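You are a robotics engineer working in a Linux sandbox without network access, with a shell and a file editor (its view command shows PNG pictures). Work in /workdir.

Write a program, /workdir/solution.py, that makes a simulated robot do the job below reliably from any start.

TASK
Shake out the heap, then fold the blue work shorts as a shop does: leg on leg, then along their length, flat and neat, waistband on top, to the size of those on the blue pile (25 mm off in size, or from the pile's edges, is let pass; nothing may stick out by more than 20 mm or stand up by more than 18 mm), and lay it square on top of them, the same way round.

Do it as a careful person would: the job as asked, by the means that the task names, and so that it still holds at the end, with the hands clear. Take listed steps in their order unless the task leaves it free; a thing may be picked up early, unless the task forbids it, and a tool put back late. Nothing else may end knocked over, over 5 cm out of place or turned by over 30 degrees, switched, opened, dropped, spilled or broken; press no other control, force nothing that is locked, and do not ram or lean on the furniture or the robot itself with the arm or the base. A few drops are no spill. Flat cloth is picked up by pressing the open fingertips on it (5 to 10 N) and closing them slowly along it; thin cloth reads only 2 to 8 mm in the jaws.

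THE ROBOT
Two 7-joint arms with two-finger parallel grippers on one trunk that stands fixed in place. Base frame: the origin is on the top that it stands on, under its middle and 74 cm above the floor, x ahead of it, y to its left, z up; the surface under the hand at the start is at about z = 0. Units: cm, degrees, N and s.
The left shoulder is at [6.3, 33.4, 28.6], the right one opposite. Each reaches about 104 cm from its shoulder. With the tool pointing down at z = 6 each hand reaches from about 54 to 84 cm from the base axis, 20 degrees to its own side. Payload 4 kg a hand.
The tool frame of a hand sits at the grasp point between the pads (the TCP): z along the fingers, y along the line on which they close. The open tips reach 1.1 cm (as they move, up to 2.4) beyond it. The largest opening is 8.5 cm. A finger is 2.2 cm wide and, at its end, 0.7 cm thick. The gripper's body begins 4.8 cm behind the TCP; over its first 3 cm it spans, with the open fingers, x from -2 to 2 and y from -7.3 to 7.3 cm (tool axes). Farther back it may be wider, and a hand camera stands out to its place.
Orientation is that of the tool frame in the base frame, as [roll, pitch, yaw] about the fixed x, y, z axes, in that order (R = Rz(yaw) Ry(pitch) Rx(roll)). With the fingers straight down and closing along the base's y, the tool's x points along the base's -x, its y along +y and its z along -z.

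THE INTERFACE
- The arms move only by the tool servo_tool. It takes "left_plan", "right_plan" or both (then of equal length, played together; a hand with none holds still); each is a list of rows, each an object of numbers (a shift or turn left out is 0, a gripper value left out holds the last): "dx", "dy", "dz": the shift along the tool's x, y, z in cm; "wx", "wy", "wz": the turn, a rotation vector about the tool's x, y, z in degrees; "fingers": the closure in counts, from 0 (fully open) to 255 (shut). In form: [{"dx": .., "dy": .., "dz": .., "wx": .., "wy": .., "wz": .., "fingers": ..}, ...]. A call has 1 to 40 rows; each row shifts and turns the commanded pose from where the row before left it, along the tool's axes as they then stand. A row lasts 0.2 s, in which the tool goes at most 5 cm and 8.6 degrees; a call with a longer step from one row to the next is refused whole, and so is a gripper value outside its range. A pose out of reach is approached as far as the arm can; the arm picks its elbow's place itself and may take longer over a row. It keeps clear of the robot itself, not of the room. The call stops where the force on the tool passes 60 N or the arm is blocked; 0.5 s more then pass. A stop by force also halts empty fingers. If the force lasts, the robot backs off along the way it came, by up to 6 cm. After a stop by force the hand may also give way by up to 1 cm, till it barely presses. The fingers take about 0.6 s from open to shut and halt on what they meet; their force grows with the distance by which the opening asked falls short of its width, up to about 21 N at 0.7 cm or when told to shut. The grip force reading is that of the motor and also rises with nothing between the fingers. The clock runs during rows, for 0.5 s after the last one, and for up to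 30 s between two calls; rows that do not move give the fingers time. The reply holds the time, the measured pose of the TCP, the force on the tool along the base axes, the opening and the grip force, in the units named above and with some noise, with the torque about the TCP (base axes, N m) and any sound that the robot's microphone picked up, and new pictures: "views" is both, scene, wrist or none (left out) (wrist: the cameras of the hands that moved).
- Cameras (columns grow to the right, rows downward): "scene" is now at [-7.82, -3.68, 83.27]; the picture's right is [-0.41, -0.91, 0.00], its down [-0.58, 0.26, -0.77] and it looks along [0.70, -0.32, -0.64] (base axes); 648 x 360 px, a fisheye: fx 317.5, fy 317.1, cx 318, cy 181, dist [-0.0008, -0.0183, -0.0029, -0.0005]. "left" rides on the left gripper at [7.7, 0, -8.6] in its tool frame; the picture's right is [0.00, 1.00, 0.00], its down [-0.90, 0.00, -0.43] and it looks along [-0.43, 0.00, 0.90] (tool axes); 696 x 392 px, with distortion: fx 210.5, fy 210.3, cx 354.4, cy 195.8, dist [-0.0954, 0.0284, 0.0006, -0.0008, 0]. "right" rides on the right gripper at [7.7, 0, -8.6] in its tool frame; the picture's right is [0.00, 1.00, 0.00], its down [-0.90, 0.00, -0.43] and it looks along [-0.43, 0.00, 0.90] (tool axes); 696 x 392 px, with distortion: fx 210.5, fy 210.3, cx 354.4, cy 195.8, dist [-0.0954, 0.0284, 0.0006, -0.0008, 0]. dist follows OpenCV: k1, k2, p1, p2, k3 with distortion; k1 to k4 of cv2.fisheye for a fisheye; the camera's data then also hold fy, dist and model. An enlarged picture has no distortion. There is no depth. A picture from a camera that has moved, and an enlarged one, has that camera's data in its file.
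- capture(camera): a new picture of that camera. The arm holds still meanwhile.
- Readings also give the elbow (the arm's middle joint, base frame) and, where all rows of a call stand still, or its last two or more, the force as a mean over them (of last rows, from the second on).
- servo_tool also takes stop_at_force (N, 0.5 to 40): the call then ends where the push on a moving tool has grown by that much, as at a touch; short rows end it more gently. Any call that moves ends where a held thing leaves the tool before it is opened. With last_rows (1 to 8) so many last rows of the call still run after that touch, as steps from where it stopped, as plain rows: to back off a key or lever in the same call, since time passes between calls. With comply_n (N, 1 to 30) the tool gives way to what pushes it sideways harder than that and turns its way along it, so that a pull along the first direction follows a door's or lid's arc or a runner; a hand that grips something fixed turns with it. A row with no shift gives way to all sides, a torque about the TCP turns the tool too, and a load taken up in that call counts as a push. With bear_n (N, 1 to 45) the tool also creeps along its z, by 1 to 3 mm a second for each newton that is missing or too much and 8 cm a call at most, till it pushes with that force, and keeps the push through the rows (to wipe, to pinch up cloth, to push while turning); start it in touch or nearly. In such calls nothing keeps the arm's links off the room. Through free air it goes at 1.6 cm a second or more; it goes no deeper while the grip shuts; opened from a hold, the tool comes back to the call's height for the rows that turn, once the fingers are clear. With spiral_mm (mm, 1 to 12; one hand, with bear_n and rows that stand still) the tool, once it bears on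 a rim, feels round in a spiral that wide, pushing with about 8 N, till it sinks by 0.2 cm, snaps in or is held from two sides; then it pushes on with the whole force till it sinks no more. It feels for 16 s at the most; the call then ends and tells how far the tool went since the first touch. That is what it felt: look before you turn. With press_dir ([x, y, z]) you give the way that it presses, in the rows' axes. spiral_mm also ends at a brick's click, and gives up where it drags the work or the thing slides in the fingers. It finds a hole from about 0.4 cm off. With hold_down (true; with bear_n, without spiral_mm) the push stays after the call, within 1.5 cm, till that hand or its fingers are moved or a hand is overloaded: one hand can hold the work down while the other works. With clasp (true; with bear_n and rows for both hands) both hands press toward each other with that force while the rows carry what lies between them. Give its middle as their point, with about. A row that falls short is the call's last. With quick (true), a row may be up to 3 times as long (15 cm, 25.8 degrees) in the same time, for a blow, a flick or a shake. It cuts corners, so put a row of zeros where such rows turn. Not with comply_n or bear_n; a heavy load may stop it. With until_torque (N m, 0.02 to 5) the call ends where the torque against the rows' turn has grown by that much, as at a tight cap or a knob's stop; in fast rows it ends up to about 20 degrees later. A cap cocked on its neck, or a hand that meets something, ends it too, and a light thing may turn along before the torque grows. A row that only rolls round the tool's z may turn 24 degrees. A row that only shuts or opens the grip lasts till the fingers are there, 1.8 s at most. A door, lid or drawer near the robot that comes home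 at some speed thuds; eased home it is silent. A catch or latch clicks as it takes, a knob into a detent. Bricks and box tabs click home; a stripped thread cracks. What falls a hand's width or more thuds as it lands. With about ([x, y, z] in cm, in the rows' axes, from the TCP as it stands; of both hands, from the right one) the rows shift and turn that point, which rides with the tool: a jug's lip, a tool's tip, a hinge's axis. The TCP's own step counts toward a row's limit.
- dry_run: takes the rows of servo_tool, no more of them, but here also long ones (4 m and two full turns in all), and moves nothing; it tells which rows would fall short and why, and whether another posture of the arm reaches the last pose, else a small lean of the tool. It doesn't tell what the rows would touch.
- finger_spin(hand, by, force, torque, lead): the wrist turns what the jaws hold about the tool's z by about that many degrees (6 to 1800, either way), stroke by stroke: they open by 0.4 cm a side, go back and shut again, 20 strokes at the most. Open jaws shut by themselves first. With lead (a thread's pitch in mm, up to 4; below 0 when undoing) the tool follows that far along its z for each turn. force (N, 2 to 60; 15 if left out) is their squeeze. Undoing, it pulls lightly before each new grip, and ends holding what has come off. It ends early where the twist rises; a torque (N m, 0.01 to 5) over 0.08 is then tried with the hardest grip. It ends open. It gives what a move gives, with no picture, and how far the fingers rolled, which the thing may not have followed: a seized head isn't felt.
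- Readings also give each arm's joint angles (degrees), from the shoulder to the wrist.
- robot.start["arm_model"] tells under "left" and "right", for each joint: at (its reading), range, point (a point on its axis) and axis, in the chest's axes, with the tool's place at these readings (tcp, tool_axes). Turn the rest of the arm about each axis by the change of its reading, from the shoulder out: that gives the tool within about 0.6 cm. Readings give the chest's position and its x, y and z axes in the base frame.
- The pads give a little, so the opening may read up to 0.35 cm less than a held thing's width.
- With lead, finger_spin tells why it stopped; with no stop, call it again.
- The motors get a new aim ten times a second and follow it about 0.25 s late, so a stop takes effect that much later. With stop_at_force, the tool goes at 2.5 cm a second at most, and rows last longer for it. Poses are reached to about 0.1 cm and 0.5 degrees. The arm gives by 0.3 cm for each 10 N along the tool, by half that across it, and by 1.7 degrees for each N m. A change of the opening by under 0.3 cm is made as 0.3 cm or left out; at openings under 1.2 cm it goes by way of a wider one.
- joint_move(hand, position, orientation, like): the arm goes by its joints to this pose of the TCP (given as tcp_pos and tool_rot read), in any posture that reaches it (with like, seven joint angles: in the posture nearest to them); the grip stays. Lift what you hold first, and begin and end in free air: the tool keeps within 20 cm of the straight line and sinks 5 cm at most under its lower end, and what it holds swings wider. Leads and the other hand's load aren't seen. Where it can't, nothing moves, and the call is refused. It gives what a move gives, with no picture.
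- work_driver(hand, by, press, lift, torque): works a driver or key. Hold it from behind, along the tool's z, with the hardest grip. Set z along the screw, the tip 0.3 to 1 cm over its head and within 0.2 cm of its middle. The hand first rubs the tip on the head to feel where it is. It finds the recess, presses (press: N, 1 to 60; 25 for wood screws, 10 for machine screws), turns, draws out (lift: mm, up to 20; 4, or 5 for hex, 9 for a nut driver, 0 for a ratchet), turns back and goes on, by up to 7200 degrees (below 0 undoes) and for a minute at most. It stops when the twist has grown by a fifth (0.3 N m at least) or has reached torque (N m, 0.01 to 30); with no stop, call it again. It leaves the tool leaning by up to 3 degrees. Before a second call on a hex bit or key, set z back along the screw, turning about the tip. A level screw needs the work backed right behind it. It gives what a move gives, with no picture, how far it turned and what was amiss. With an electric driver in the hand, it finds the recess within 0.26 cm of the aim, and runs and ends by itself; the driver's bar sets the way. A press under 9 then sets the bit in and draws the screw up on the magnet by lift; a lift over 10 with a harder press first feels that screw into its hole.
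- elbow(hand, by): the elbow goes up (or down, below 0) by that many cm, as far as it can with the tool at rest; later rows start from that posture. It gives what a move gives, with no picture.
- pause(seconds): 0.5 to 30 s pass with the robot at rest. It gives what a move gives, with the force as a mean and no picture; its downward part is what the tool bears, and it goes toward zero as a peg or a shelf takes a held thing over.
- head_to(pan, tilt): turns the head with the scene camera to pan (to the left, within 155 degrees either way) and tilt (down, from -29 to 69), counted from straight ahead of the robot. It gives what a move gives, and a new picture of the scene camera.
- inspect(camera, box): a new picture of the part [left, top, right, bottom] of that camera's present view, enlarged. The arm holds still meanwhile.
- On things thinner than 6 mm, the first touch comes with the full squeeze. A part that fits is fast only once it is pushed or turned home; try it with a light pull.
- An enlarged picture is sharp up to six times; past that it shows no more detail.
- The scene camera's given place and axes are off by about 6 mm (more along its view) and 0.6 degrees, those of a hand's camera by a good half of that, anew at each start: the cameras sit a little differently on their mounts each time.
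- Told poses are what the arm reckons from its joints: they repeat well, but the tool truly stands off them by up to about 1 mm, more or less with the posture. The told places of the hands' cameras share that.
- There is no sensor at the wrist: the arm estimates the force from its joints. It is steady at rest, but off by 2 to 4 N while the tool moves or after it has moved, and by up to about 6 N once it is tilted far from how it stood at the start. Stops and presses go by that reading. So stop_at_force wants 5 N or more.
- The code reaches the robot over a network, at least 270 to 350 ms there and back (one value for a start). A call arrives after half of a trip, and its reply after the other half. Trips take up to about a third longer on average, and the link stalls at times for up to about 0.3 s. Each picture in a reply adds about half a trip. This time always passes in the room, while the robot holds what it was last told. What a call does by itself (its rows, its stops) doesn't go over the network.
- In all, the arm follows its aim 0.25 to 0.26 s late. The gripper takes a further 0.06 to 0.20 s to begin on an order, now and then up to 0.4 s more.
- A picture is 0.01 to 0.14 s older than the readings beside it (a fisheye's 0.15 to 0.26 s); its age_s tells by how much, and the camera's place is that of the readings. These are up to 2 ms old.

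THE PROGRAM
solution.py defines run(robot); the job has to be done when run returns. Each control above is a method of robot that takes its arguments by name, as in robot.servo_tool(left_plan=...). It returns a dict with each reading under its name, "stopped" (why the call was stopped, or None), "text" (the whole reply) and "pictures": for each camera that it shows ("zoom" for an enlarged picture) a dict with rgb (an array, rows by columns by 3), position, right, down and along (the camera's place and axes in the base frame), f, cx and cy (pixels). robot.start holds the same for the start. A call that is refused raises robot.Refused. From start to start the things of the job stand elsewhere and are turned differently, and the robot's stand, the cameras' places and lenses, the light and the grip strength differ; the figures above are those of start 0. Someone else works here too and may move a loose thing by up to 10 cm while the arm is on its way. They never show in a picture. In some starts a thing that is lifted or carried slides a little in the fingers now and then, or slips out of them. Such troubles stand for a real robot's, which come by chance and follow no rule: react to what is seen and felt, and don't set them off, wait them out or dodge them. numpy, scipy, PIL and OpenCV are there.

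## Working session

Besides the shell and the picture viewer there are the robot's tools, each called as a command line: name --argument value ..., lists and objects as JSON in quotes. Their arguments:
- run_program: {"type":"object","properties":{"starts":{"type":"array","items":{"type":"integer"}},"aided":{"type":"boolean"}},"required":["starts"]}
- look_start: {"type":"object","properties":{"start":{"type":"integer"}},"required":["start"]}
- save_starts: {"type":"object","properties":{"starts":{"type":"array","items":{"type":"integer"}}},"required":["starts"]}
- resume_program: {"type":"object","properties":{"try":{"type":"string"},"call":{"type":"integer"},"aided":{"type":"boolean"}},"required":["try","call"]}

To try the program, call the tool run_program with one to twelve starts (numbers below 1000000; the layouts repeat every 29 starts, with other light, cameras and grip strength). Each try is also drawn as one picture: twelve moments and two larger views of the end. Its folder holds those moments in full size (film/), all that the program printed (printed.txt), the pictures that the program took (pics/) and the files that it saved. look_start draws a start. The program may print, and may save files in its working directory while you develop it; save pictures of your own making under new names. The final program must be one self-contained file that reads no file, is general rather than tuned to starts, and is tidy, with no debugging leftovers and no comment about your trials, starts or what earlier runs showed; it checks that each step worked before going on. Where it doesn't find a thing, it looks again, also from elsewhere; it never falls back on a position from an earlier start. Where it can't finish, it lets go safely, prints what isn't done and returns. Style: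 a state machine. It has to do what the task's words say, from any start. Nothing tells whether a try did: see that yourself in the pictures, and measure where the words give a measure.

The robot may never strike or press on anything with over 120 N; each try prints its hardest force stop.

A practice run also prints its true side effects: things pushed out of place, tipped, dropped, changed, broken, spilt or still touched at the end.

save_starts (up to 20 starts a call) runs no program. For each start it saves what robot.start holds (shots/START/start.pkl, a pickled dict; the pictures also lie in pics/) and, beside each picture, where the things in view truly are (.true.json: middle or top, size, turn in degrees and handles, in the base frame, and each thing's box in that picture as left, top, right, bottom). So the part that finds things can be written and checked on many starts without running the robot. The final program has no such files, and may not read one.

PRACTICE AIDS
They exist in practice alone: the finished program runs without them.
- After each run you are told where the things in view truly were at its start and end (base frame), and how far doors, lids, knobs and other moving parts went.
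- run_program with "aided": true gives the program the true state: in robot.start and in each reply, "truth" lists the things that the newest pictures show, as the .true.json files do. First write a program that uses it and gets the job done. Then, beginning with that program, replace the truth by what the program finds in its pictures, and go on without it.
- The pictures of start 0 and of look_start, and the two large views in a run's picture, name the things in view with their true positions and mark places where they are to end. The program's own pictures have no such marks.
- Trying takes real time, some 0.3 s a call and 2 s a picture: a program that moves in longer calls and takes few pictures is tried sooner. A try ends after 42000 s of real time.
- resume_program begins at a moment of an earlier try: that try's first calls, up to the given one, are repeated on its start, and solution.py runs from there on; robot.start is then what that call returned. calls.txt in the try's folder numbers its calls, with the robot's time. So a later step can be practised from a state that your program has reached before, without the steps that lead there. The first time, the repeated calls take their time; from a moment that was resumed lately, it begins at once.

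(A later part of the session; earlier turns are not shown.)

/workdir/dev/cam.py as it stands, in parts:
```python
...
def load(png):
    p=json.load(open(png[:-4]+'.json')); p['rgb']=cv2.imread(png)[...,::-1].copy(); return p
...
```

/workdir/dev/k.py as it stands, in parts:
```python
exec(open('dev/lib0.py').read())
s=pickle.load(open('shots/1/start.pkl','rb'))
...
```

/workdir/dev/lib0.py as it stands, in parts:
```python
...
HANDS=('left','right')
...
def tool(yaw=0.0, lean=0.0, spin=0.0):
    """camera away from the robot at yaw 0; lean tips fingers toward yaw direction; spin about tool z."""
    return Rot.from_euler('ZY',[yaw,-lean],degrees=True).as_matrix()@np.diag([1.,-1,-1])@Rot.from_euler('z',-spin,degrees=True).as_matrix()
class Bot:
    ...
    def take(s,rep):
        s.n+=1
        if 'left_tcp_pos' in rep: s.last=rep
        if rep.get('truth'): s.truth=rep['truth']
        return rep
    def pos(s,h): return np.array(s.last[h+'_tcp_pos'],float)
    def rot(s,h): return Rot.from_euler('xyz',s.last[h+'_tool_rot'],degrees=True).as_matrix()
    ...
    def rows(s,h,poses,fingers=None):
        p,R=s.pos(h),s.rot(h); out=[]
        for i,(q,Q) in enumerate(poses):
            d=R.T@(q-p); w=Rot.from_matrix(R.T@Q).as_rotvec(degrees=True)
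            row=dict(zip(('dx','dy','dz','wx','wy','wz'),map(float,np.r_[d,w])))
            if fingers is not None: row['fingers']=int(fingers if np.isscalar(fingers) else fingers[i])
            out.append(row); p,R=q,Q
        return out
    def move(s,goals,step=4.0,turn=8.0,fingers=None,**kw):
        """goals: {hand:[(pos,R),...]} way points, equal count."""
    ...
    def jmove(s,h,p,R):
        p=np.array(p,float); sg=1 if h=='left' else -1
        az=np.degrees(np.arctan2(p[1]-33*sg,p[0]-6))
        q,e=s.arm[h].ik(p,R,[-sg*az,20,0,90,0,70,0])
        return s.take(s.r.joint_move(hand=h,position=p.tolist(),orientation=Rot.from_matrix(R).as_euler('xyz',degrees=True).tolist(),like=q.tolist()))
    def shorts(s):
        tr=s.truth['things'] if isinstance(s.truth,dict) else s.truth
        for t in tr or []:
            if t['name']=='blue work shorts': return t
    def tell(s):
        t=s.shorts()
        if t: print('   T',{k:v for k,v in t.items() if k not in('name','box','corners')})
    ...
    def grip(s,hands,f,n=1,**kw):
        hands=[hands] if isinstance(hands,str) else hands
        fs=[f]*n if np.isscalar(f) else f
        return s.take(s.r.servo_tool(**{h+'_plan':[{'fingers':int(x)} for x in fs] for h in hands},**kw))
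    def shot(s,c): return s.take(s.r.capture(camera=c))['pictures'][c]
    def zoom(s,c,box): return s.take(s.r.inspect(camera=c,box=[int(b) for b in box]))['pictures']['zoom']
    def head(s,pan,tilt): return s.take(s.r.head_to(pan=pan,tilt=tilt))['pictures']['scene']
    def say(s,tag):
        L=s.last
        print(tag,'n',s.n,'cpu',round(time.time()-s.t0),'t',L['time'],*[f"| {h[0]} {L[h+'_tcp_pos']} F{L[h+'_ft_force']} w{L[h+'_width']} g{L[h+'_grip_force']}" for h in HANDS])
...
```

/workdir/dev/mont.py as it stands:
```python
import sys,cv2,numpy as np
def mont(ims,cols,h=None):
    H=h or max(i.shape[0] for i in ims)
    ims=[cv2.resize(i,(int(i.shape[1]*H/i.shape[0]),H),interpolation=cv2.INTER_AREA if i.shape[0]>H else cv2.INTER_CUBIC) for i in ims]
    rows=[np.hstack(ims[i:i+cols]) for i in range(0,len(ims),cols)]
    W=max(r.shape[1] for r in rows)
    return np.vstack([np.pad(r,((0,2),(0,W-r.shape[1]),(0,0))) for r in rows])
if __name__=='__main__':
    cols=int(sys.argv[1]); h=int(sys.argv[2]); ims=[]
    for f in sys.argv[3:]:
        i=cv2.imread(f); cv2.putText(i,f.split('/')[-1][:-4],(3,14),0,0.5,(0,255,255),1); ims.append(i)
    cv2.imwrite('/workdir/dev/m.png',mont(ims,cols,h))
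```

View /workdir/dev/m.png

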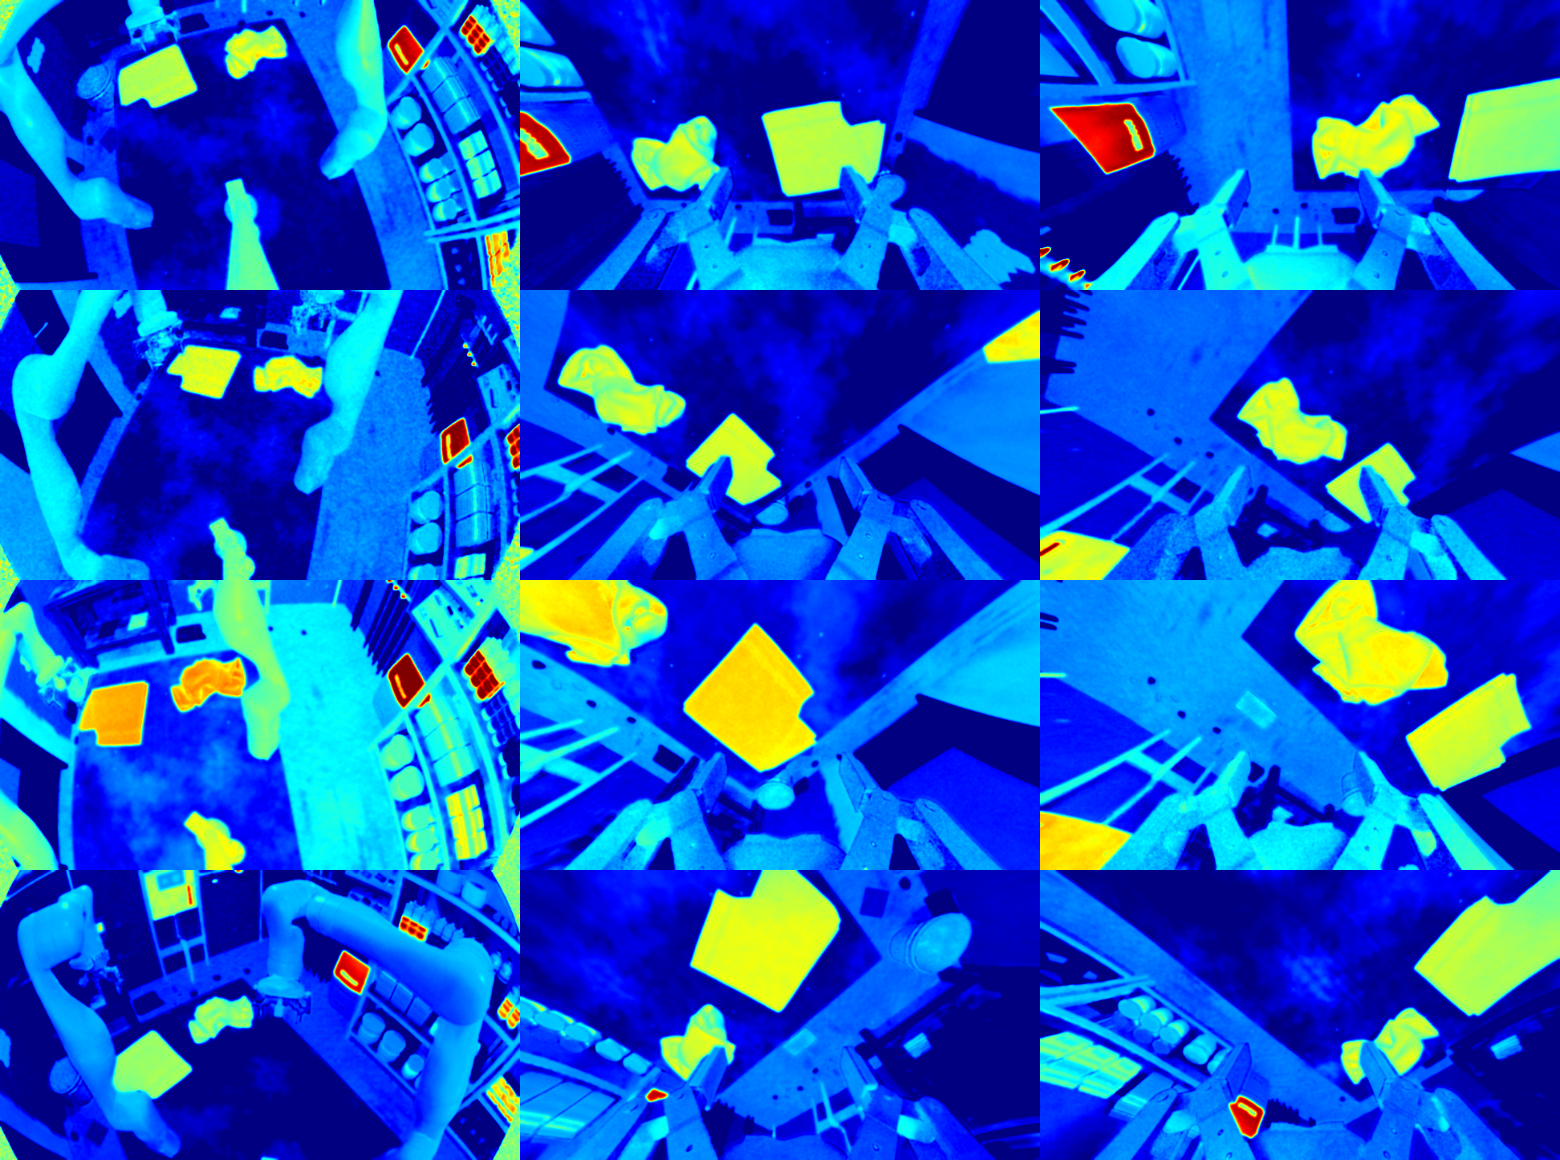

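```bash
cd /workdir; python3 - <<'E'
s=open('dev/lib0.py').read()
s=s.replace("    def shorts(s):",'''    def home(s):
        s.jmove('left',(35,45,35),tool()); s.jmove('right',(35,-45,35),tool())
    def pinch(s,goals,z0=4.0,force=7,n=8,f0=0,**kw):
        s.move({h:[((p[0],p[1],max(z0+6,s.pos(h)[2]-8)),R),((p[0],p[1],z0),R)] for h,(p,R) in goals.items()},fingers=f0,step=4.8)
        r=s.take(s.r.servo_tool(**{h+'_plan':[{'fingers':int(x)} for x in [f0]*5+list(np.linspace(f0,255,n+1)[1:])] for h in goals},bear_n=force,**kw)); s.say('pinch'); return r
    def shake(s,hands,d,n=2,**kw):
        d=np.array(d,float); plans={}
        for h in hands:
            p,R=s.pos(h),s.rot(h)
            plans[h+'_plan']=s.rows(h,[(p+d,R),(p,R)]*n+[(p,R)])
        return s.take(s.r.servo_tool(**plans,quick=True,**kw))
    def shorts(s):''')
open('dev/lib0.py','w').write(s)
E
cat > dev/e1.py <<'E'
def run(robot):
    b=Bot(robot); t=b.shorts()
    ref=np.array([[47.2, -13.1], [48.0, -24.2], [45.5, -25.6], [43.0, -12.3],[51.6,-17.5]])@[1,1j]
    now=np.array(t['own_corners']+[t['centre']])[:,:2]@[1,1j]
    k=np.vdot(ref-ref.mean(),now-now.mean()); k/=abs(k); a=np.degrees(np.angle(k))
    def H(x,y):
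        z=(x+1j*y-ref.mean())*k+now.mean(); return np.array([z.real,z.imag])
    exp={51.6:'A',53.5:'B',60.0:'C'}[t['centre'][0]]; print(exp,a)
    b.home(); b.head(0,40)
    if exp=='A':
        b.pinch({'right':(H(53,-31),tool(a)),'left':(H(46,-7),tool(a))})
        b.move({'right':[((45,-30,30),tool(0,10)),((45,-20,60),tool(0,45))],'left':[((45,-4,30),tool(0,10)),((45,20,60),tool(0,45))]},step=4.8,views='scene'); b.say('up'); b.tell()
        b.shake(HANDS,(0,0,-10),2,views='scene'); b.say('shake'); b.tell()
        b.move({'right':[((45,-40,60),None)],'left':[((45,40,60),None)]},step=0.5,stop_at_force=6,views='scene'); b.say('stretch'); b.tell()
        b.head(0,25); b.zoom('scene',[200,60,440,300])
    else:
        if exp=='B': b.pinch({'right':(H(56,-19),tool(a+90))},z0=7,force=3)
        else:
            p=H(50.6,-26)
            b.move({'right':[((*p,16),tool(a)),((*p,5.5),tool(a))]},step=4.8,fingers=80)
            b.grip('right',[130,180,230,255],views='wrist'); b.say('shut')
        b.move({'right':[((48,-18,30),tool(0,10)),((45,-12,70),tool(20,70))],'left':[((30,40,40),tool(-30,30)),((30,25,40),tool(-65,70))]},step=4.8,views='both'); b.say('up'); b.tell()
        b.shake(['right'],(0,0,-10),2,views='scene'); b.say('shake'); b.tell()
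        b.head(-10,25); b.zoom('scene',[200,60,440,300]); b.shot('left'); b.tell()
E
cat dev/lib0.py dev/e1.py > solution.py
```

```text
(no output)
```

run_program --starts '[1,13,2]' --aided true

```text
start 1: the program ran to its end; ended at 38 s after 10 calls; force stops 0; side effects: work shorts is still touched; picture: runs/007_start1/film.png
truly, at the start (base frame, cm): blue work shorts middle [51.6, -17.5, 3.2], its own corners (two of the hem, then the upper outer ends) [[47.2, -13.1, 0.1], [48.0, -24.2, 0.1], [45.5, -25.6, 2.6], [43.0, -12.3, 0.5]], the middle of its top edge [49.8, -25.9, 4.5], 20% lying open; folded blue work shorts middle [50.1, 20.1, 2.4], turned 105.0 degrees; folded blue work shorts middle [52.0, 19.7, 0.8], turned 102.0 degrees
truly, at the end (base frame, cm): blue work shorts middle [45.0, 1.4, 49.1], its own corners (two of the hem, then the upper outer ends) [[39.2, 21.8, 42.7], [37.1, -18.3, 32.0], [40.6, -16.8, 51.0], [43.1, 17.2, 50.9]], the middle of its top edge [42.1, 1.8, 48.0], 13% lying open
A 0.0
pinch n 5 cpu 149 t 25.7 | l [46.22, -7.18, 4.21] F[-1.7, -3.1, 8.9] w1.12 g19.9 | r [53.05, -30.89, 3.24] F[1.3, -0.3, 7.6] w0.95 g20.3
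short right [ 45. -20.  60.] [ 44.18 -17.17  59.38]
short left [45. 20. 60.] [44.58 17.26 59.46]
up n 6 cpu 212 t 29.7 | l [44.58, 17.26, 59.46] F[0.2, -30.5, -2.1] w0.88 g19.8 | r [44.18, -17.17, 59.38] F[2.5, 27.8, 0.3] w0.82 g17.5
   T {'centre': [46.9, 1.8, 50.1], 'top_z': 64.4, 'own_corners': [[43.6, 22.8, 43.2], [38.0, -16.0, 32.3], [42.2, -16.9, 51.0], [45.9, 18.5, 51.6]], 'lies_open': 0.15, 'neck': [43.6, 2.1, 49.0]}
shake n 7 cpu 243 t 32.4 | l [44.49, 17.05, 59.36] F[0.5, -30.7, -1.9] w0.88 g20.0 | r [44.28, -17.43, 59.44] F[1.3, 26.9, -0.1] w0.82 g17.4
   T {'centre': [46.5, 1.3, 49.7], 'top_z': 64.2, 'own_corners': [[40.8, 21.6, 43.0], [39.6, -17.7, 32.0], [42.3, -17.3, 51.1], [44.8, 17.7, 51.4]], 'lies_open': 0.13, 'neck': [43.3, 1.8, 49.1]}
STOP stopped in row 8 (left hand): the arm was blocked; the commanded pose is now the measured one
stretch n 8 cpu 269 t 35.0 | l [43.03, 16.76, 58.88] F[-0.1, -13.6, -1.7] w0.75 g16.8 | r [43.07, -16.97, 59.15] F[0.3, 10.0, 0.6] w0.61 g13.7
   T {'centre': [45.0, 1.3, 49.0], 'top_z': 63.7, 'own_corners': [[39.1, 21.6, 42.7], [36.7, -18.3, 32.0], [40.6, -16.8, 50.9], [43.1, 17.3, 50.9]], 'lies_open': 0.14, 'neck': [41.6, 1.8, 48.2]}

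start 13: the program ran to its end; ended at 40 s after 10 calls; force stops 0; side effects: work shorts is still touched; picture: runs/007_start13/film.png
truly, at the start (base frame, cm): blue work shorts middle [53.5, -19.4, 3.2], its own corners (two of the hem, then the upper outer ends) [[49.5, -14.6, 0.1], [49.3, -25.8, 0.1], [46.7, -27.0, 2.6], [45.4, -13.5, 0.5]], the middle of its top edge [51.0, -27.7, 4.5], 19% lying open; folded blue work shorts middle [46.0, 19.9, 2.4], turned 86.0 degrees; folded blue work shorts middle [48.0, 19.5, 0.8], turned 84.0 degrees
truly, at the end (base frame, cm): blue work shorts middle [49.6, -10.8, 53.2], its own corners (two of the hem, then the upper outer ends) [[56.3, -9.7, 28.5], [51.2, -10.3, 31.8], [48.1, -9.1, 57.5], [50.5, -10.3, 51.4]], the middle of its top edge [42.3, -6.9, 64.9], 12% lying open; folded blue work shorts middle [46.0, 19.9, 2.4], turned 86.0 degrees; folded blue work shorts middle [48.0, 19.5, 0.8], turned 84.0 degrees
B -5.040968924762633
pinch n 5 cpu 182 t 29.6 | l [35.04, 44.96, 34.97] F[0.4, -1.1, -0.2] w8.51 g0.0 | r [57.76, -21.28, 5.62] F[0.6, 0.2, 3.2] w1.04 g36.9
up n 6 cpu 248 t 34.4 | l [29.9, 25.0, 40.13] F[0.0, -0.8, 1.6] w8.51 g0.1 | r [44.92, -12.3, 69.88] F[-1.6, 3.1, -4.6] w0.81 g29.0
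   T {'centre': [50.4, -10.1, 53.5], 'top_z': 72.0, 'own_corners': [[57.3, -7.7, 29.6], [53.0, -8.2, 32.7], [48.6, -8.5, 57.7], [51.4, -9.6, 51.7]], 'lies_open': 0.12, 'neck': [42.5, -6.9, 64.7]}
shake n 7 cpu 276 t 37.4 | l [29.89, 25.03, 40.13] F[0.0, -1.3, 1.5] w8.51 g0.2 | r [44.9, -12.28, 69.89] F[-0.1, 1.2, -4.0] w0.81 g28.4
   T {'centre': [49.7, -10.6, 53.3], 'top_z': 72.0, 'own_corners': [[56.1, -9.3, 28.6], [52.0, -9.4, 31.9], [48.2, -9.0, 57.5], [50.6, -10.2, 51.4]], 'lies_open': 0.12, 'neck': [42.3, -6.8, 64.9]}
   T {'centre': [49.6, -10.8, 53.2], 'top_z': 71.9, 'own_corners': [[56.2, -9.9, 28.5], [51.4, -10.2, 31.8], [48.1, -9.1, 57.5], [50.5, -10.4, 51.4]], 'lies_open': 0.12, 'neck': [42.3, -6.8, 64.8]}

start 2: the program ran to its end; ended at 48 s after 10 calls; force stops 0; side effects: none; picture: runs/007_start2/film.png
truly, at the start (base frame, cm): blue work shorts middle [60.0, -19.2, 3.2], its own corners (two of the hem, then the upper outer ends) [[54.3, -16.6, 0.1], [58.9, -26.7, 0.1], [57.1, -28.9, 2.6], [50.1, -17.3, 0.5]], the middle of its top edge [61.2, -27.7, 4.5], 19% lying open; folded blue work shorts middle [57.2, 22.9, 2.4], turned 102.0 degrees; folded blue work shorts middle [58.9, 22.6, 0.8], turned 100.0 degrees
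truly, at the end (base frame, cm): blue work shorts middle [60.1, -19.5, 3.0], its own corners (two of the hem, then the upper outer ends) [[54.3, -16.6, 0.1], [58.9, -26.8, 0.1], [57.0, -29.1, 2.2], [49.9, -17.2, 0.3]], the middle of its top edge [61.0, -28.7, 3.8], 20% lying open
C 20.38384293912192
shut n 5 cpu 247 t 37.5 | l [35.0, 45.0, 35.02] F[-0.1, 0.4, 0.1] w8.53 g0.1 | r [61.94, -27.46, 5.67] F[-1.2, -0.7, -0.7] w0.0 g5.1
up n 6 cpu 268 t 41.8 | l [30.01, 25.0, 39.94] F[-3.9, 0.8, -0.1] w8.53 g0.0 | r [44.85, -11.96, 69.96] F[-1.9, -0.2, -1.9] w0.0 g5.1
   T {'centre': [60.1, -19.5, 3.0], 'top_z': 9.6, 'own_corners': [[54.3, -16.6, 0.1], [58.9, -26.8, 0.1], [57.0, -29.1, 2.2], [49.9, -17.2, 0.3]], 'lies_open': 0.2, 'neck': [61.0, -28.7, 3.8]}
shake n 7 cpu 271 t 44.8 | l [29.99, 25.02, 39.95] F[-4.5, 0.1, 0.5] w8.53 g0.0 | r [44.89, -11.99, 69.92] F[-0.9, -0.4, -1.4] w0.0 g5.1
   T {'centre': [60.1, -19.5, 3.0], 'top_z': 9.6, 'own_corners': [[54.3, -16.6, 0.1], [58.9, -26.8, 0.1], [57.0, -29.1, 2.2], [49.9, -17.2, 0.3]], 'lies_open': 0.2, 'neck': [61.0, -28.7, 3.8]}
   T {'centre': [60.1, -19.5, 3.0], 'top_z': 9.6, 'own_corners': [[54.3, -16.6, 0.1], [58.9, -26.8, 0.1], [57.0, -29.1, 2.2], [49.9, -17.2, 0.3]], 'lies_open': 0.2, 'neck': [61.0, -28.7, 3.8]}
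```

```bash
cd /workdir; for R in $(ls -d runs/* | tail -3); do echo $R; ls $R/pics/*.png | xargs -n1 basename | tr '\n' ' '; stat -c '%y' $R/solution.py $R/film.png; done
```

```text
runs/007_start1
000_left.png 000_right.png 000_scene.png 005_scene.png 009_scene.png 010_scene.png 011_scene.png 012_scene.png 013_zoom.png 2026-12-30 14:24:59.752557778 +0000
1970-01-01 00:00:00.000000000 +0000
runs/007_start13
000_left.png 000_right.png 000_scene.png 005_scene.png 009_left.png 009_right.png 009_scene.png 010_scene.png 011_scene.png 012_zoom.png 013_left.png 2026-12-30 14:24:58.980016476 +0000
1970-01-01 00:00:00.000000000 +0000
runs/007_start2
000_left.png 000_right.png 000_scene.png 005_scene.png 007_right.png 009_left.png 009_right.png 009_scene.png 010_scene.png 011_scene.png 012_zoom.png 013_left.png 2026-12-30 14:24:59.689369383 +0000
1970-01-01 00:00:00.000000000 +0000
```

```bash
cd /workdir/runs; python3 ../dev/mont.py 3 420 007_start1/pics/009_scene.png 007_start1/pics/013_zoom.png 007_start13/pics/012_zoom.png 007_start13/pics/013_left.png 007_start2/pics/007_right.png
```

```text
(no output)
```

View /workdir/dev/m.png

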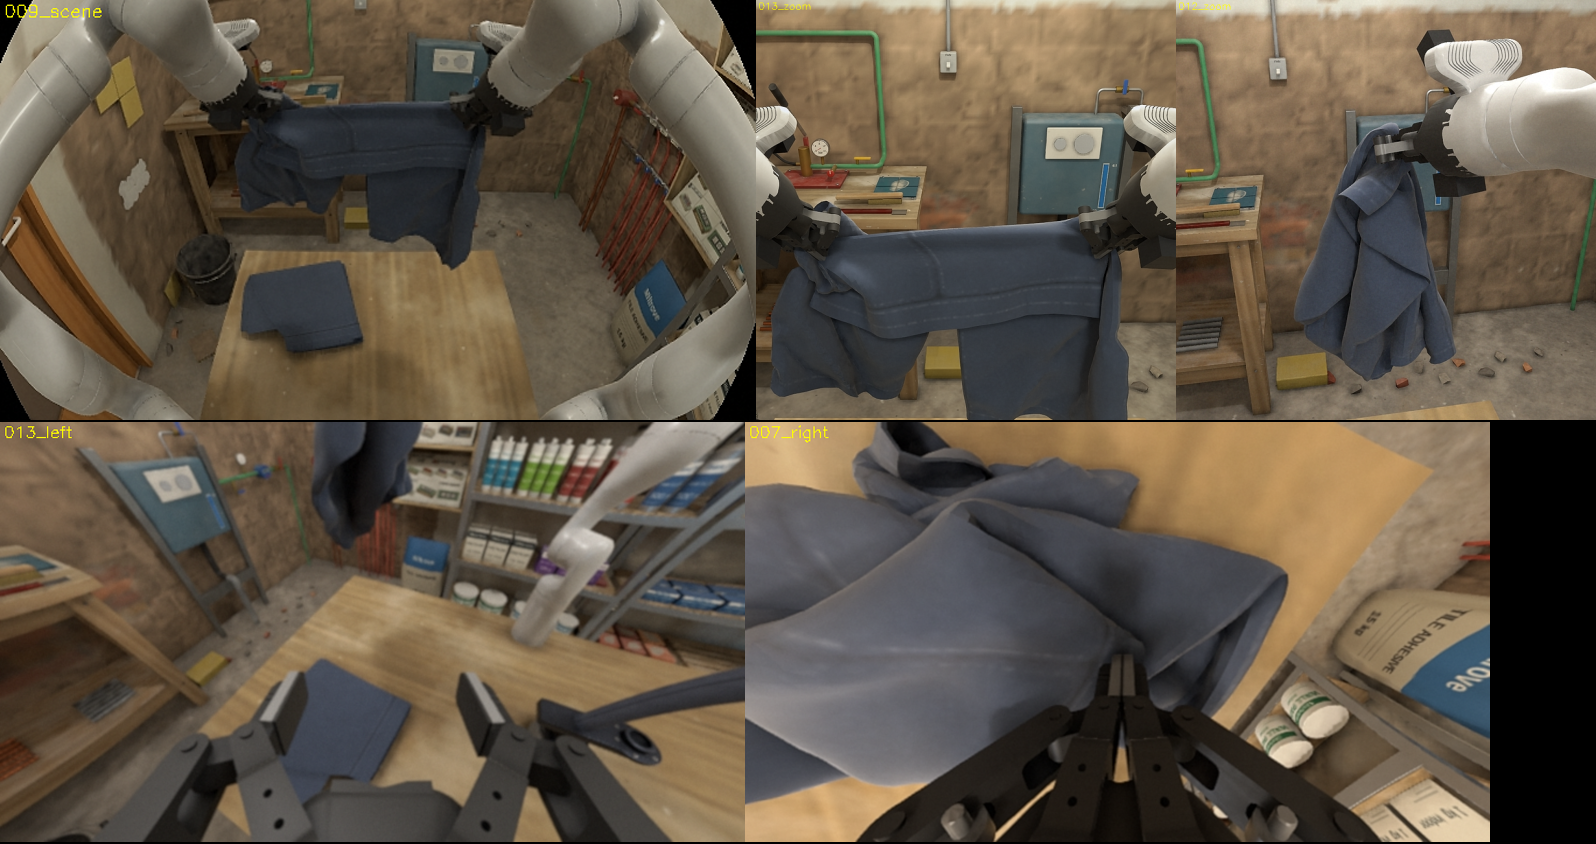

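```bash
cd /workdir; cat > dev/lib.py <<'E'
import numpy as np, cv2, pickle, os, time
from scipy.spatial.transform import Rotation as Rot
HANDS=('left','right'); SIDE={'left':1,'right':-1}; OTHER={'left':'right','right':'left'}
FLIP=np.diag([1.,-1,-1])
def unit(v): v=np.asarray(v,float); return v/(np.linalg.norm(v)+1e-12)
def dirv(a): return np.array([np.cos(np.radians(a)),np.sin(np.radians(a))])
def ang(v): return float(np.degrees(np.arctan2(v[1],v[0])))
def wrap(a,m=360): return (a+m/2)%m-m/2
def perp(v): return np.array([-v[1],v[0]])
def shoulder(h): return np.array([6.,33*SIDE[h]])
def frame(q):
    return Rot.from_rotvec([q[5],-q[4],0],degrees=True).as_matrix()@Rot.from_euler('z',q[3],degrees=True).as_matrix()@FLIP
def reach_ok(h,q,far=70.5):
    a=frame(q)[:,2]; w=np.array(q[:3])-31*a-np.r_[shoulder(h),28.6]; D=np.linalg.norm(w); r=np.hypot(w[0],w[1])
    if not 26.5<D<far or r<10: return False
    e=np.arctan2(w[2],r)-np.arccos((31.4**2+D*D-42.1**2)/(2*31.4*D))
    return np.r_[np.cos(e)*w[:2]/r,np.sin(e)]@a>np.cos(np.radians(108))
def pose(h,p,yaw,along=None,lean=0):
    """least lean that reaches p"""
    p=np.array(p,float); d=unit(p[:2]-shoulder(h)) if along is None else along
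    for l in sorted(np.arange(-60,101,2.),key=lambda l:abs(l-lean)):
        q=np.r_[p,yaw,l*d]
        if reach_ok(h,q): return q
    print('UNREACH',h,p.round(1)); return np.r_[p,yaw,60*d]
def project(p, P):
    d=np.asarray(P,float)-np.asarray(p['position'])
    x=d@np.asarray(p['right']); y=d@np.asarray(p['down']); z=d@np.asarray(p['along'])
    k=p.get('dist'); f=p['f']; fy=p.get('fy',f)
    if k is not None and p.get('model')=='fisheye':
        r=np.hypot(x,y)+1e-9; t=np.arctan2(r,z); t2=t*t
        td=t*(1+k[0]*t2+k[1]*t2**2+k[2]*t2**3+k[3]*t2**4)
        u=x/r*td; v=y/r*td; ok=t<1.1
    else:
        ok=z>0.5; z=np.where(ok,z,1); u=x/z; v=y/z
        if k is not None:
            r2=u*u+v*v; ok&=r2<5
            g=1+k[0]*r2+k[1]*r2**2+k[4]*r2**3
            u,v=u*g+2*k[2]*u*v+k[3]*(r2+2*u*u), v*g+k[2]*(r2+2*v*v)+2*k[3]*u*v
    uv=np.stack([u*f+p['cx'], v*fy+p['cy']],-1); H,W=p['rgb'].shape[:2]
    return uv, ok&(uv[...,0]>=0)&(uv[...,0]<=W-1)&(uv[...,1]>=0)&(uv[...,1]<=H-1)
RES=0.25; X1,Y1=105.,90.
GX,GY=np.meshgrid(X1-RES*np.arange(480),Y1-RES*np.arange(720),indexing='ij')
def cell(P): P=np.asarray(P,float); return np.stack([(Y1-P[...,1])/RES,(X1-P[...,0])/RES],-1)
def place(c): c=np.asarray(c,float); return np.stack([X1-c[...,1]*RES,Y1-c[...,0]*RES],-1)
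def sample(p,P,img=None):
    uv,ok=project(p,P); uv=uv.astype('f4'); uv[~ok]=-10
    return cv2.remap(p['rgb'] if img is None else img,uv[...,0],uv[...,1],cv2.INTER_LINEAR),ok
def plan_view(p,z=0.,img=None): return sample(p,np.stack([GX,GY,np.full_like(GX,z)],-1),img)
def chroma(rgb,s=1.0):
    im=cv2.GaussianBlur(rgb.astype('f4'),(0,0),s); return (im[...,2]-im[...,0])/(im.sum(-1)+15)
def fill(poly,grow=0):
    m=np.zeros(GX.shape,'u1'); cv2.fillPoly(m,[np.round(cell(poly)*8).astype('i4')],1,shift=3)
    if grow>0: m=cv2.dilate(m,disc(grow))
    if grow<0: m=cv2.erode(m,disc(-grow))
    return m>0
def disc(r): n=2*int(round(r/RES))+1; return cv2.getStructuringElement(cv2.MORPH_ELLIPSE,(n,n))
def largest(m):
    n,l,st,_=cv2.connectedComponentsWithStats(m.astype('u1'))
    return l==1+np.argmax(st[1:,4]) if n>1 else m
def points(m): return np.stack([GX[m],GY[m]],-1)
class Arm:
    def __init__(s,start,h):
        m=start['arm_model'][h]; s.at=np.array(m['at']); s.lim=np.array(m['range'])
        C=np.array(start['chest axes']).T; c=np.array(start['chest position'])
        s.pt=np.array(m['point'])@C.T+c; s.ax=np.array(m['axis'])@C.T; s.ax/=np.linalg.norm(s.ax,axis=1)[:,None]
        s.tcp=C@np.array(m['tcp'])+c; s.R=C@np.array(m['tool_axes']).T
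    def fk(s,q):
        Rs=Rot.from_rotvec(s.ax*np.radians(q-s.at)[:,None]).as_matrix()
        R=np.eye(3); t=np.zeros(3); P=[];A=[]
        for i in range(7):
            P.append(R@s.pt[i]+t); A.append(R@s.ax[i])
            t=R@(s.pt[i]-Rs[i]@s.pt[i])+t; R=R@Rs[i]
        return R@s.tcp+t,R@s.R,np.array(P),np.array(A)
class Bot:
    def __init__(s,robot):
        s.r=robot; s.last=robot.start; s.n=0; s.t0=time.time(); s.truth=robot.start.get('truth'); s.q={}; s.pic={}
        for h in HANDS: s.sync(h)
    def sync(s,h):
        R=s.rot(h); a=R[:,2]; l=np.degrees(np.arccos(np.clip(-a[2],-1,1)))*unit(a[:2])
        Y=frame([0,0,0,0,*l])@FLIP; x=Y.T@R[:,0]
        ref=s.q[h][3] if h in s.q else ang(s.pos(h)[:2]-shoulder(h))
        s.q[h]=np.r_[s.pos(h),ref+wrap(ang(x)-ref),l]
    def take(s,rep):
        s.n+=1
        if 'left_tcp_pos' in rep:
            s.last=rep
            for h in HANDS: s.sync(h)
        if rep.get('truth'): s.truth=rep['truth']
        s.pic.update(rep.get('pictures') or {})
        return rep
    def pos(s,h): return np.array(s.last[h+'_tcp_pos'],float)
    def rot(s,h): return Rot.from_euler('xyz',s.last[h+'_tool_rot'],degrees=True).as_matrix()
    def force(s,h): return np.array(s.last[h+'_ft_force'],float)
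    def width(s,h): return s.last[h+'_width']
    def rows(s,h,qs,fingers=None):
        p,R=s.pos(h),s.rot(h); out=[]
        for i,q in enumerate(qs):
            Q=frame(q); d=R.T@(q[:3]-p); w=Rot.from_matrix(R.T@Q).as_rotvec(degrees=True)
            row=dict(zip(('dx','dy','dz','wx','wy','wz'),map(float,np.r_[d,w])))
            f=fingers.get(h) if isinstance(fingers,dict) else fingers
            if f is not None: row['fingers']=int(f if np.isscalar(f) else f[min(i,len(f)-1)])
            out.append(row); p,R=q[:3],Q
        return out
    def play(s,path,fingers=None,**kw):
        N=len(next(iter(path.values())))
        for a in range(0,N,40):
            k=kw if a+40>=N else {x:y for x,y in kw.items() if x!='views'}
            rep=s.take(s.r.servo_tool(**{h+'_plan':s.rows(h,path[h][a:a+40],fingers) for h in path},**k))
            if rep['stopped']: print('STOP',rep['stopped'][:110]); break
        for h in path:
            e=np.linalg.norm(s.pos(h)-path[h][-1][:3])
            if e>0.7 and not rep['stopped'] and 'bear_n' not in kw: print('short',h,path[h][-1].round(1),s.pos(h),s.last[h+'_joint angles'])
        return rep
    def route(s,goals,step,start=None):
        cur={h:(start or s.q)[h] for h in goals}; path={h:[] for h in goals}
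        goals={h:(g if isinstance(g,list) else [g]) for h,g in goals.items()}
        turn=8.0 if step<5 else min(step*2,24)
        for k in range(max(map(len,goals.values()))):
            to={h:np.array(g[min(k,len(g)-1)],float) for h,g in goals.items()}
            n=max(1,*[int(np.ceil(max(np.linalg.norm((to[h]-cur[h])[:3])/step,np.linalg.norm((to[h]-cur[h])[3:])/turn))) for h in goals])
            for h in goals: path[h]+=[cur[h]+(to[h]-cur[h])*t for t in np.arange(1,n+1)/n]
            cur=to
        return path
    def go(s,goals,step=4.8,fingers=None,**kw):
        if step>5: kw['quick']=True
        return s.play(s.route(goals,step),fingers,**kw)
    def jmove(s,h,q):
        az=ang(q[:2]-shoulder(h)); sg=SIDE[h]
        like=[-sg*az,10,0,95,0,75,sg*(az-q[3])*-1*-1 if False else sg*wrap(az-q[3])]
        return s.take(s.r.joint_move(hand=h,position=q[:3].tolist(),orientation=Rot.from_matrix(frame(q)).as_euler('xyz',degrees=True).tolist(),like=like))
    def rest(s,h): return np.array([32.,50*SIDE[h],36,0,0,0])
    def home(s):
        for h in HANDS:
            s.jmove(h,s.rest(h)); del s.q[h]; s.sync(h)
    def closing(s,h,p,d):
        """yaw whose jaws close along d, camera away from the shoulder"""
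        az=ang(np.array(p[:2])-shoulder(h)); return az+wrap(ang(d)+90-az,180)
    def pinch(s,goals,z0=2.5,force=7,n=8,f0=0,pre=4,**kw):
        s.go({h:[pose(h,(*p,max(z0+8,min(20,s.pos(h)[2]))),y,dirv(y)),pose(h,(*p,z0+2),y,dirv(y)),pose(h,(*p,z0),y,dirv(y))] for h,(p,y) in goals.items()},fingers=f0,step=9)
        r=s.take(s.r.servo_tool(**{h+'_plan':[{'fingers':int(x)} for x in [f0]*pre+list(np.linspace(f0,255,n+1)[1:])] for h in goals},bear_n=force,**kw)); s.say('pinch'); return r
    def shake(s,hands,d,n=2,**kw):
        d=np.r_[d,0,0,0]
        return s.play({h:[s.q[h]+d,s.q[h]]*n+[s.q[h]] for h in hands},quick=True,**kw)
    def shorts(s):
        for t in s.truth or []:
            if t['name']=='blue work shorts': return t
    def tell(s):
        t=s.shorts()
        if t: print('   T',t['own_corners'],'neck',t['neck'],'top',t['top_z'],'open',t['lies_open'])
    def joints(s): print('   J',s.last['left_joint angles'],s.last['right_joint angles'])
    def grip(s,hands,f,**kw):
        return s.take(s.r.servo_tool(**{h+'_plan':[{'fingers':int(x)} for x in np.atleast_1d(f)] for h in hands},**kw))
    def shot(s,c): return s.take(s.r.capture(camera=c))['pictures'][c]
    def zoom(s,c,P):
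        uv,_=project(s.pic[c],np.array(P,float)); H,W=s.pic[c]['rgb'].shape[:2]
        box=np.r_[np.maximum(uv.min(0),0),np.minimum(uv.max(0),[W,H])]
        return s.take(s.r.inspect(camera=c,box=[int(b) for b in box]))['pictures']['zoom']
    def head(s,pan,tilt): return s.take(s.r.head_to(pan=pan,tilt=tilt))['pictures']['scene']
    def say(s,tag):
        L=s.last
        print(tag,'n',s.n,'cpu',round(time.time()-s.t0),'t',L['time'],*[f"| {h[0]} {np.round(L[h+'_tcp_pos'],1).tolist()} F{np.round(L[h+'_ft_force']).astype(int).tolist()} w{L[h+'_width']}" for h in HANDS],flush=True)
E
sed -i 's/sg\*(az-q\[3\])\*-1\*-1 if False else //' dev/lib.py
cat > dev/e2.py <<'E'
def run(robot):
    b=Bot(robot); st=int(os.getcwd().split('start')[-1]); rng=np.random.default_rng(st)
    b.home(); b.joints(); p=b.head(0,52); t=b.shorts()
    pile=[x for x in b.truth if 'size' in x][0]
    ch,ok=plan_view(p,3.2,chroma(p['rgb'])); c0=np.median(ch[np.hypot(GX-pile['centre'][0],GY-pile['centre'][1])<8])
    e=dirv(pile['yaw']); pm=fill([np.array(pile['centre'][:2])+[1,0]+a*17*e+c*15.5*perp(e) for a,c in((1,1),(1,-1),(-1,-1),(-1,1))],1.5)
    def look(tag):
        z=b.zoom('scene',[(12,42,0),(12,-42,0),(88,42,0),(88,-42,0)])
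        ch,ok=plan_view(z,0.5,chroma(z['rgb']))
        m=ok&(ch>c0-0.045)&(ch<c0+0.1)&~pm&(GX>13)&(abs(GY)<42)
        m=largest(cv2.morphologyEx(m.astype('u1'),cv2.MORPH_OPEN,disc(0.5))>0)
        im=plan_view(z,0.5)[0]; cv2.drawContours(im,cv2.findContours(m.astype('u1'),0,1)[0],-1,(0,255,0),1)
        for i,c in enumerate(b.shorts()['own_corners']): cv2.circle(im,tuple(cell(c[:2]).astype(int)),3,(255,0,0) if i<2 else (255,255,0),1)
        cv2.imwrite(f'{tag}.png',im[60:400,170:550,::-1]); b.tell(); return m
    m=look('a0')
    g=np.array(t['centre'][:2])+rng.uniform(-1,1,2)*[4,9]
    b.pinch({'right':(g,0)},z0=4,force=4,n=4,pre=3)
    h='right'
    for k in range(2):
        o=OTHER[h]; s=SIDE[h]
        T=np.array([38,-24.]) if h=='left' else np.array([33,-4.]); d=unit([0.25,s])
        b.go({h:[pose(h,(*b.pos(h)[:2],max(30,b.pos(h)[2])),b.q[h][3]),pose(h,(*T,84),b.q[h][3])],o:b.rest(o)},step=8,fingers={o:0})
        b.shake([h],(0,0,-10),2,views='scene'); b.say('hang'); b.tell()
        pic=b.pic['scene']; zs=np.arange(0,60,0.5); ys=np.arange(-12,12,0.5)
        ch,ok=sample(pic,np.stack(np.broadcast_arrays(T[0]+2,T[1]+ys[None],zs[:,None]),-1),chroma(pic['rgb']))
        L=84-min(c[2] for c in b.shorts()['own_corners']); print('L',L)
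        y=b.q[h][3]
        b.go({h:[pose(h,(*T,L+1),y),pose(h,(*(T+d*34),L-27),y)]},step=6)
        m=look(f'a{k+1}'); P=points(m); tip=P[np.argmin(P@d)]
        near=P[np.linalg.norm(P-tip,axis=1)<5]; ax=unit(near.mean(0)-tip); g=tip+ax*2.5; print('tip',tip,ax)
        b.pinch({o:(g,b.closing(o,g,perp(ax)))},f0=40,n=6)
        if k==0:
            b.go({o:pose(o,(*g,25),b.q[o][3]),h:b.q[h]},fingers={h:[255,255,255,0]}); h=o
    def spread(x,z,w,mid=0):
        return {h:pose(h,(x,mid+SIDE[h]*w/2,z),b.q[h][3]) for h in HANDS}
    b.go(spread(48,55,45),step=8); b.say('up')
    b.go(spread(48,55,82),step=1,stop_at_force=6,views='scene'); b.say('taut'); b.tell()
    w=b.pos('left')[1]-b.pos('right')[1]-2
    b.go(spread(48,55,w)); b.shake(HANDS,(0,0,-10),2); b.zoom('scene',[(45,42,60),(45,-42,60),(45,42,0),(45,-42,0)]); b.tell()
    a,c,e2=spread(66,48,w),spread(45,18,w),spread(30,5,w)
    b.go({h:[a[h],c[h],e2[h]] for h in HANDS},step=6)
    b.go({h:[b.q[h],b.q[h]+[0,0,12,0,0,0],b.rest(h)] for h in HANDS},fingers=0); b.say('laid'); look('a3')
E
cat dev/lib.py dev/e2.py > solution.py; python3 - <<'E'
exec(open('/workdir/dev/lib.py').read())
s=pickle.load(open('/workdir/shots/1/start.pkl','rb'))
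for h in HANDS:
    a=Arm(s,h)
    for az,yaw in((30,0),(-20,50)):
        sg=SIDE[h]; p,R,_,_=a.fk(np.array([-sg*az,10,0,95,0,75,sg*wrap(az-yaw)])); print(h,ang(p[:2]-shoulder(h)),ang(R[:,0]),az,yaw)
    for p in [(38,-24,84),(33,-4,84),(66,35,48),(30,35,5),(48,40,55),(46,9,48),(41,-37,20)]: print(h,pose(h,p,0).round(0))
E
```

```text
left 29.765018024776484 -0.0036374277992508525 30 0
left -20.206805433009542 49.996362600049544 -20 50
left [ 38. -24.  84.   0.  39. -70.]
left [ 33.  -4.  84.   0.  39. -53.]
left [66. 35. 48.  0. 18.  1.]
left [30. 35.  5.  0. -4. -0.]
left [48. 40. 55.  0. 12.  2.]
left [46.  9. 48.  0.  3. -2.]
left [ 41. -37.  20.   0.  10. -20.]
right 30.155125823577944 -0.002450855545368567 30 0
right -19.820497506572526 49.99754977801039 -20 50
UNREACH right [ 38. -24.  84.]
right [ 38. -24.  84.   0.  58.  16.]
right [33. -4. 84.  0. 44. 47.]
right [66. 35. 48.  0. 44. 49.]
right [30. 35.  5.  0.  1.  4.]
right [48. 40. 55.  0. 31. 54.]
right [46.  9. 48.  0. 11. 12.]
right [ 41. -37.  20.   0.   0.  -0.]
```

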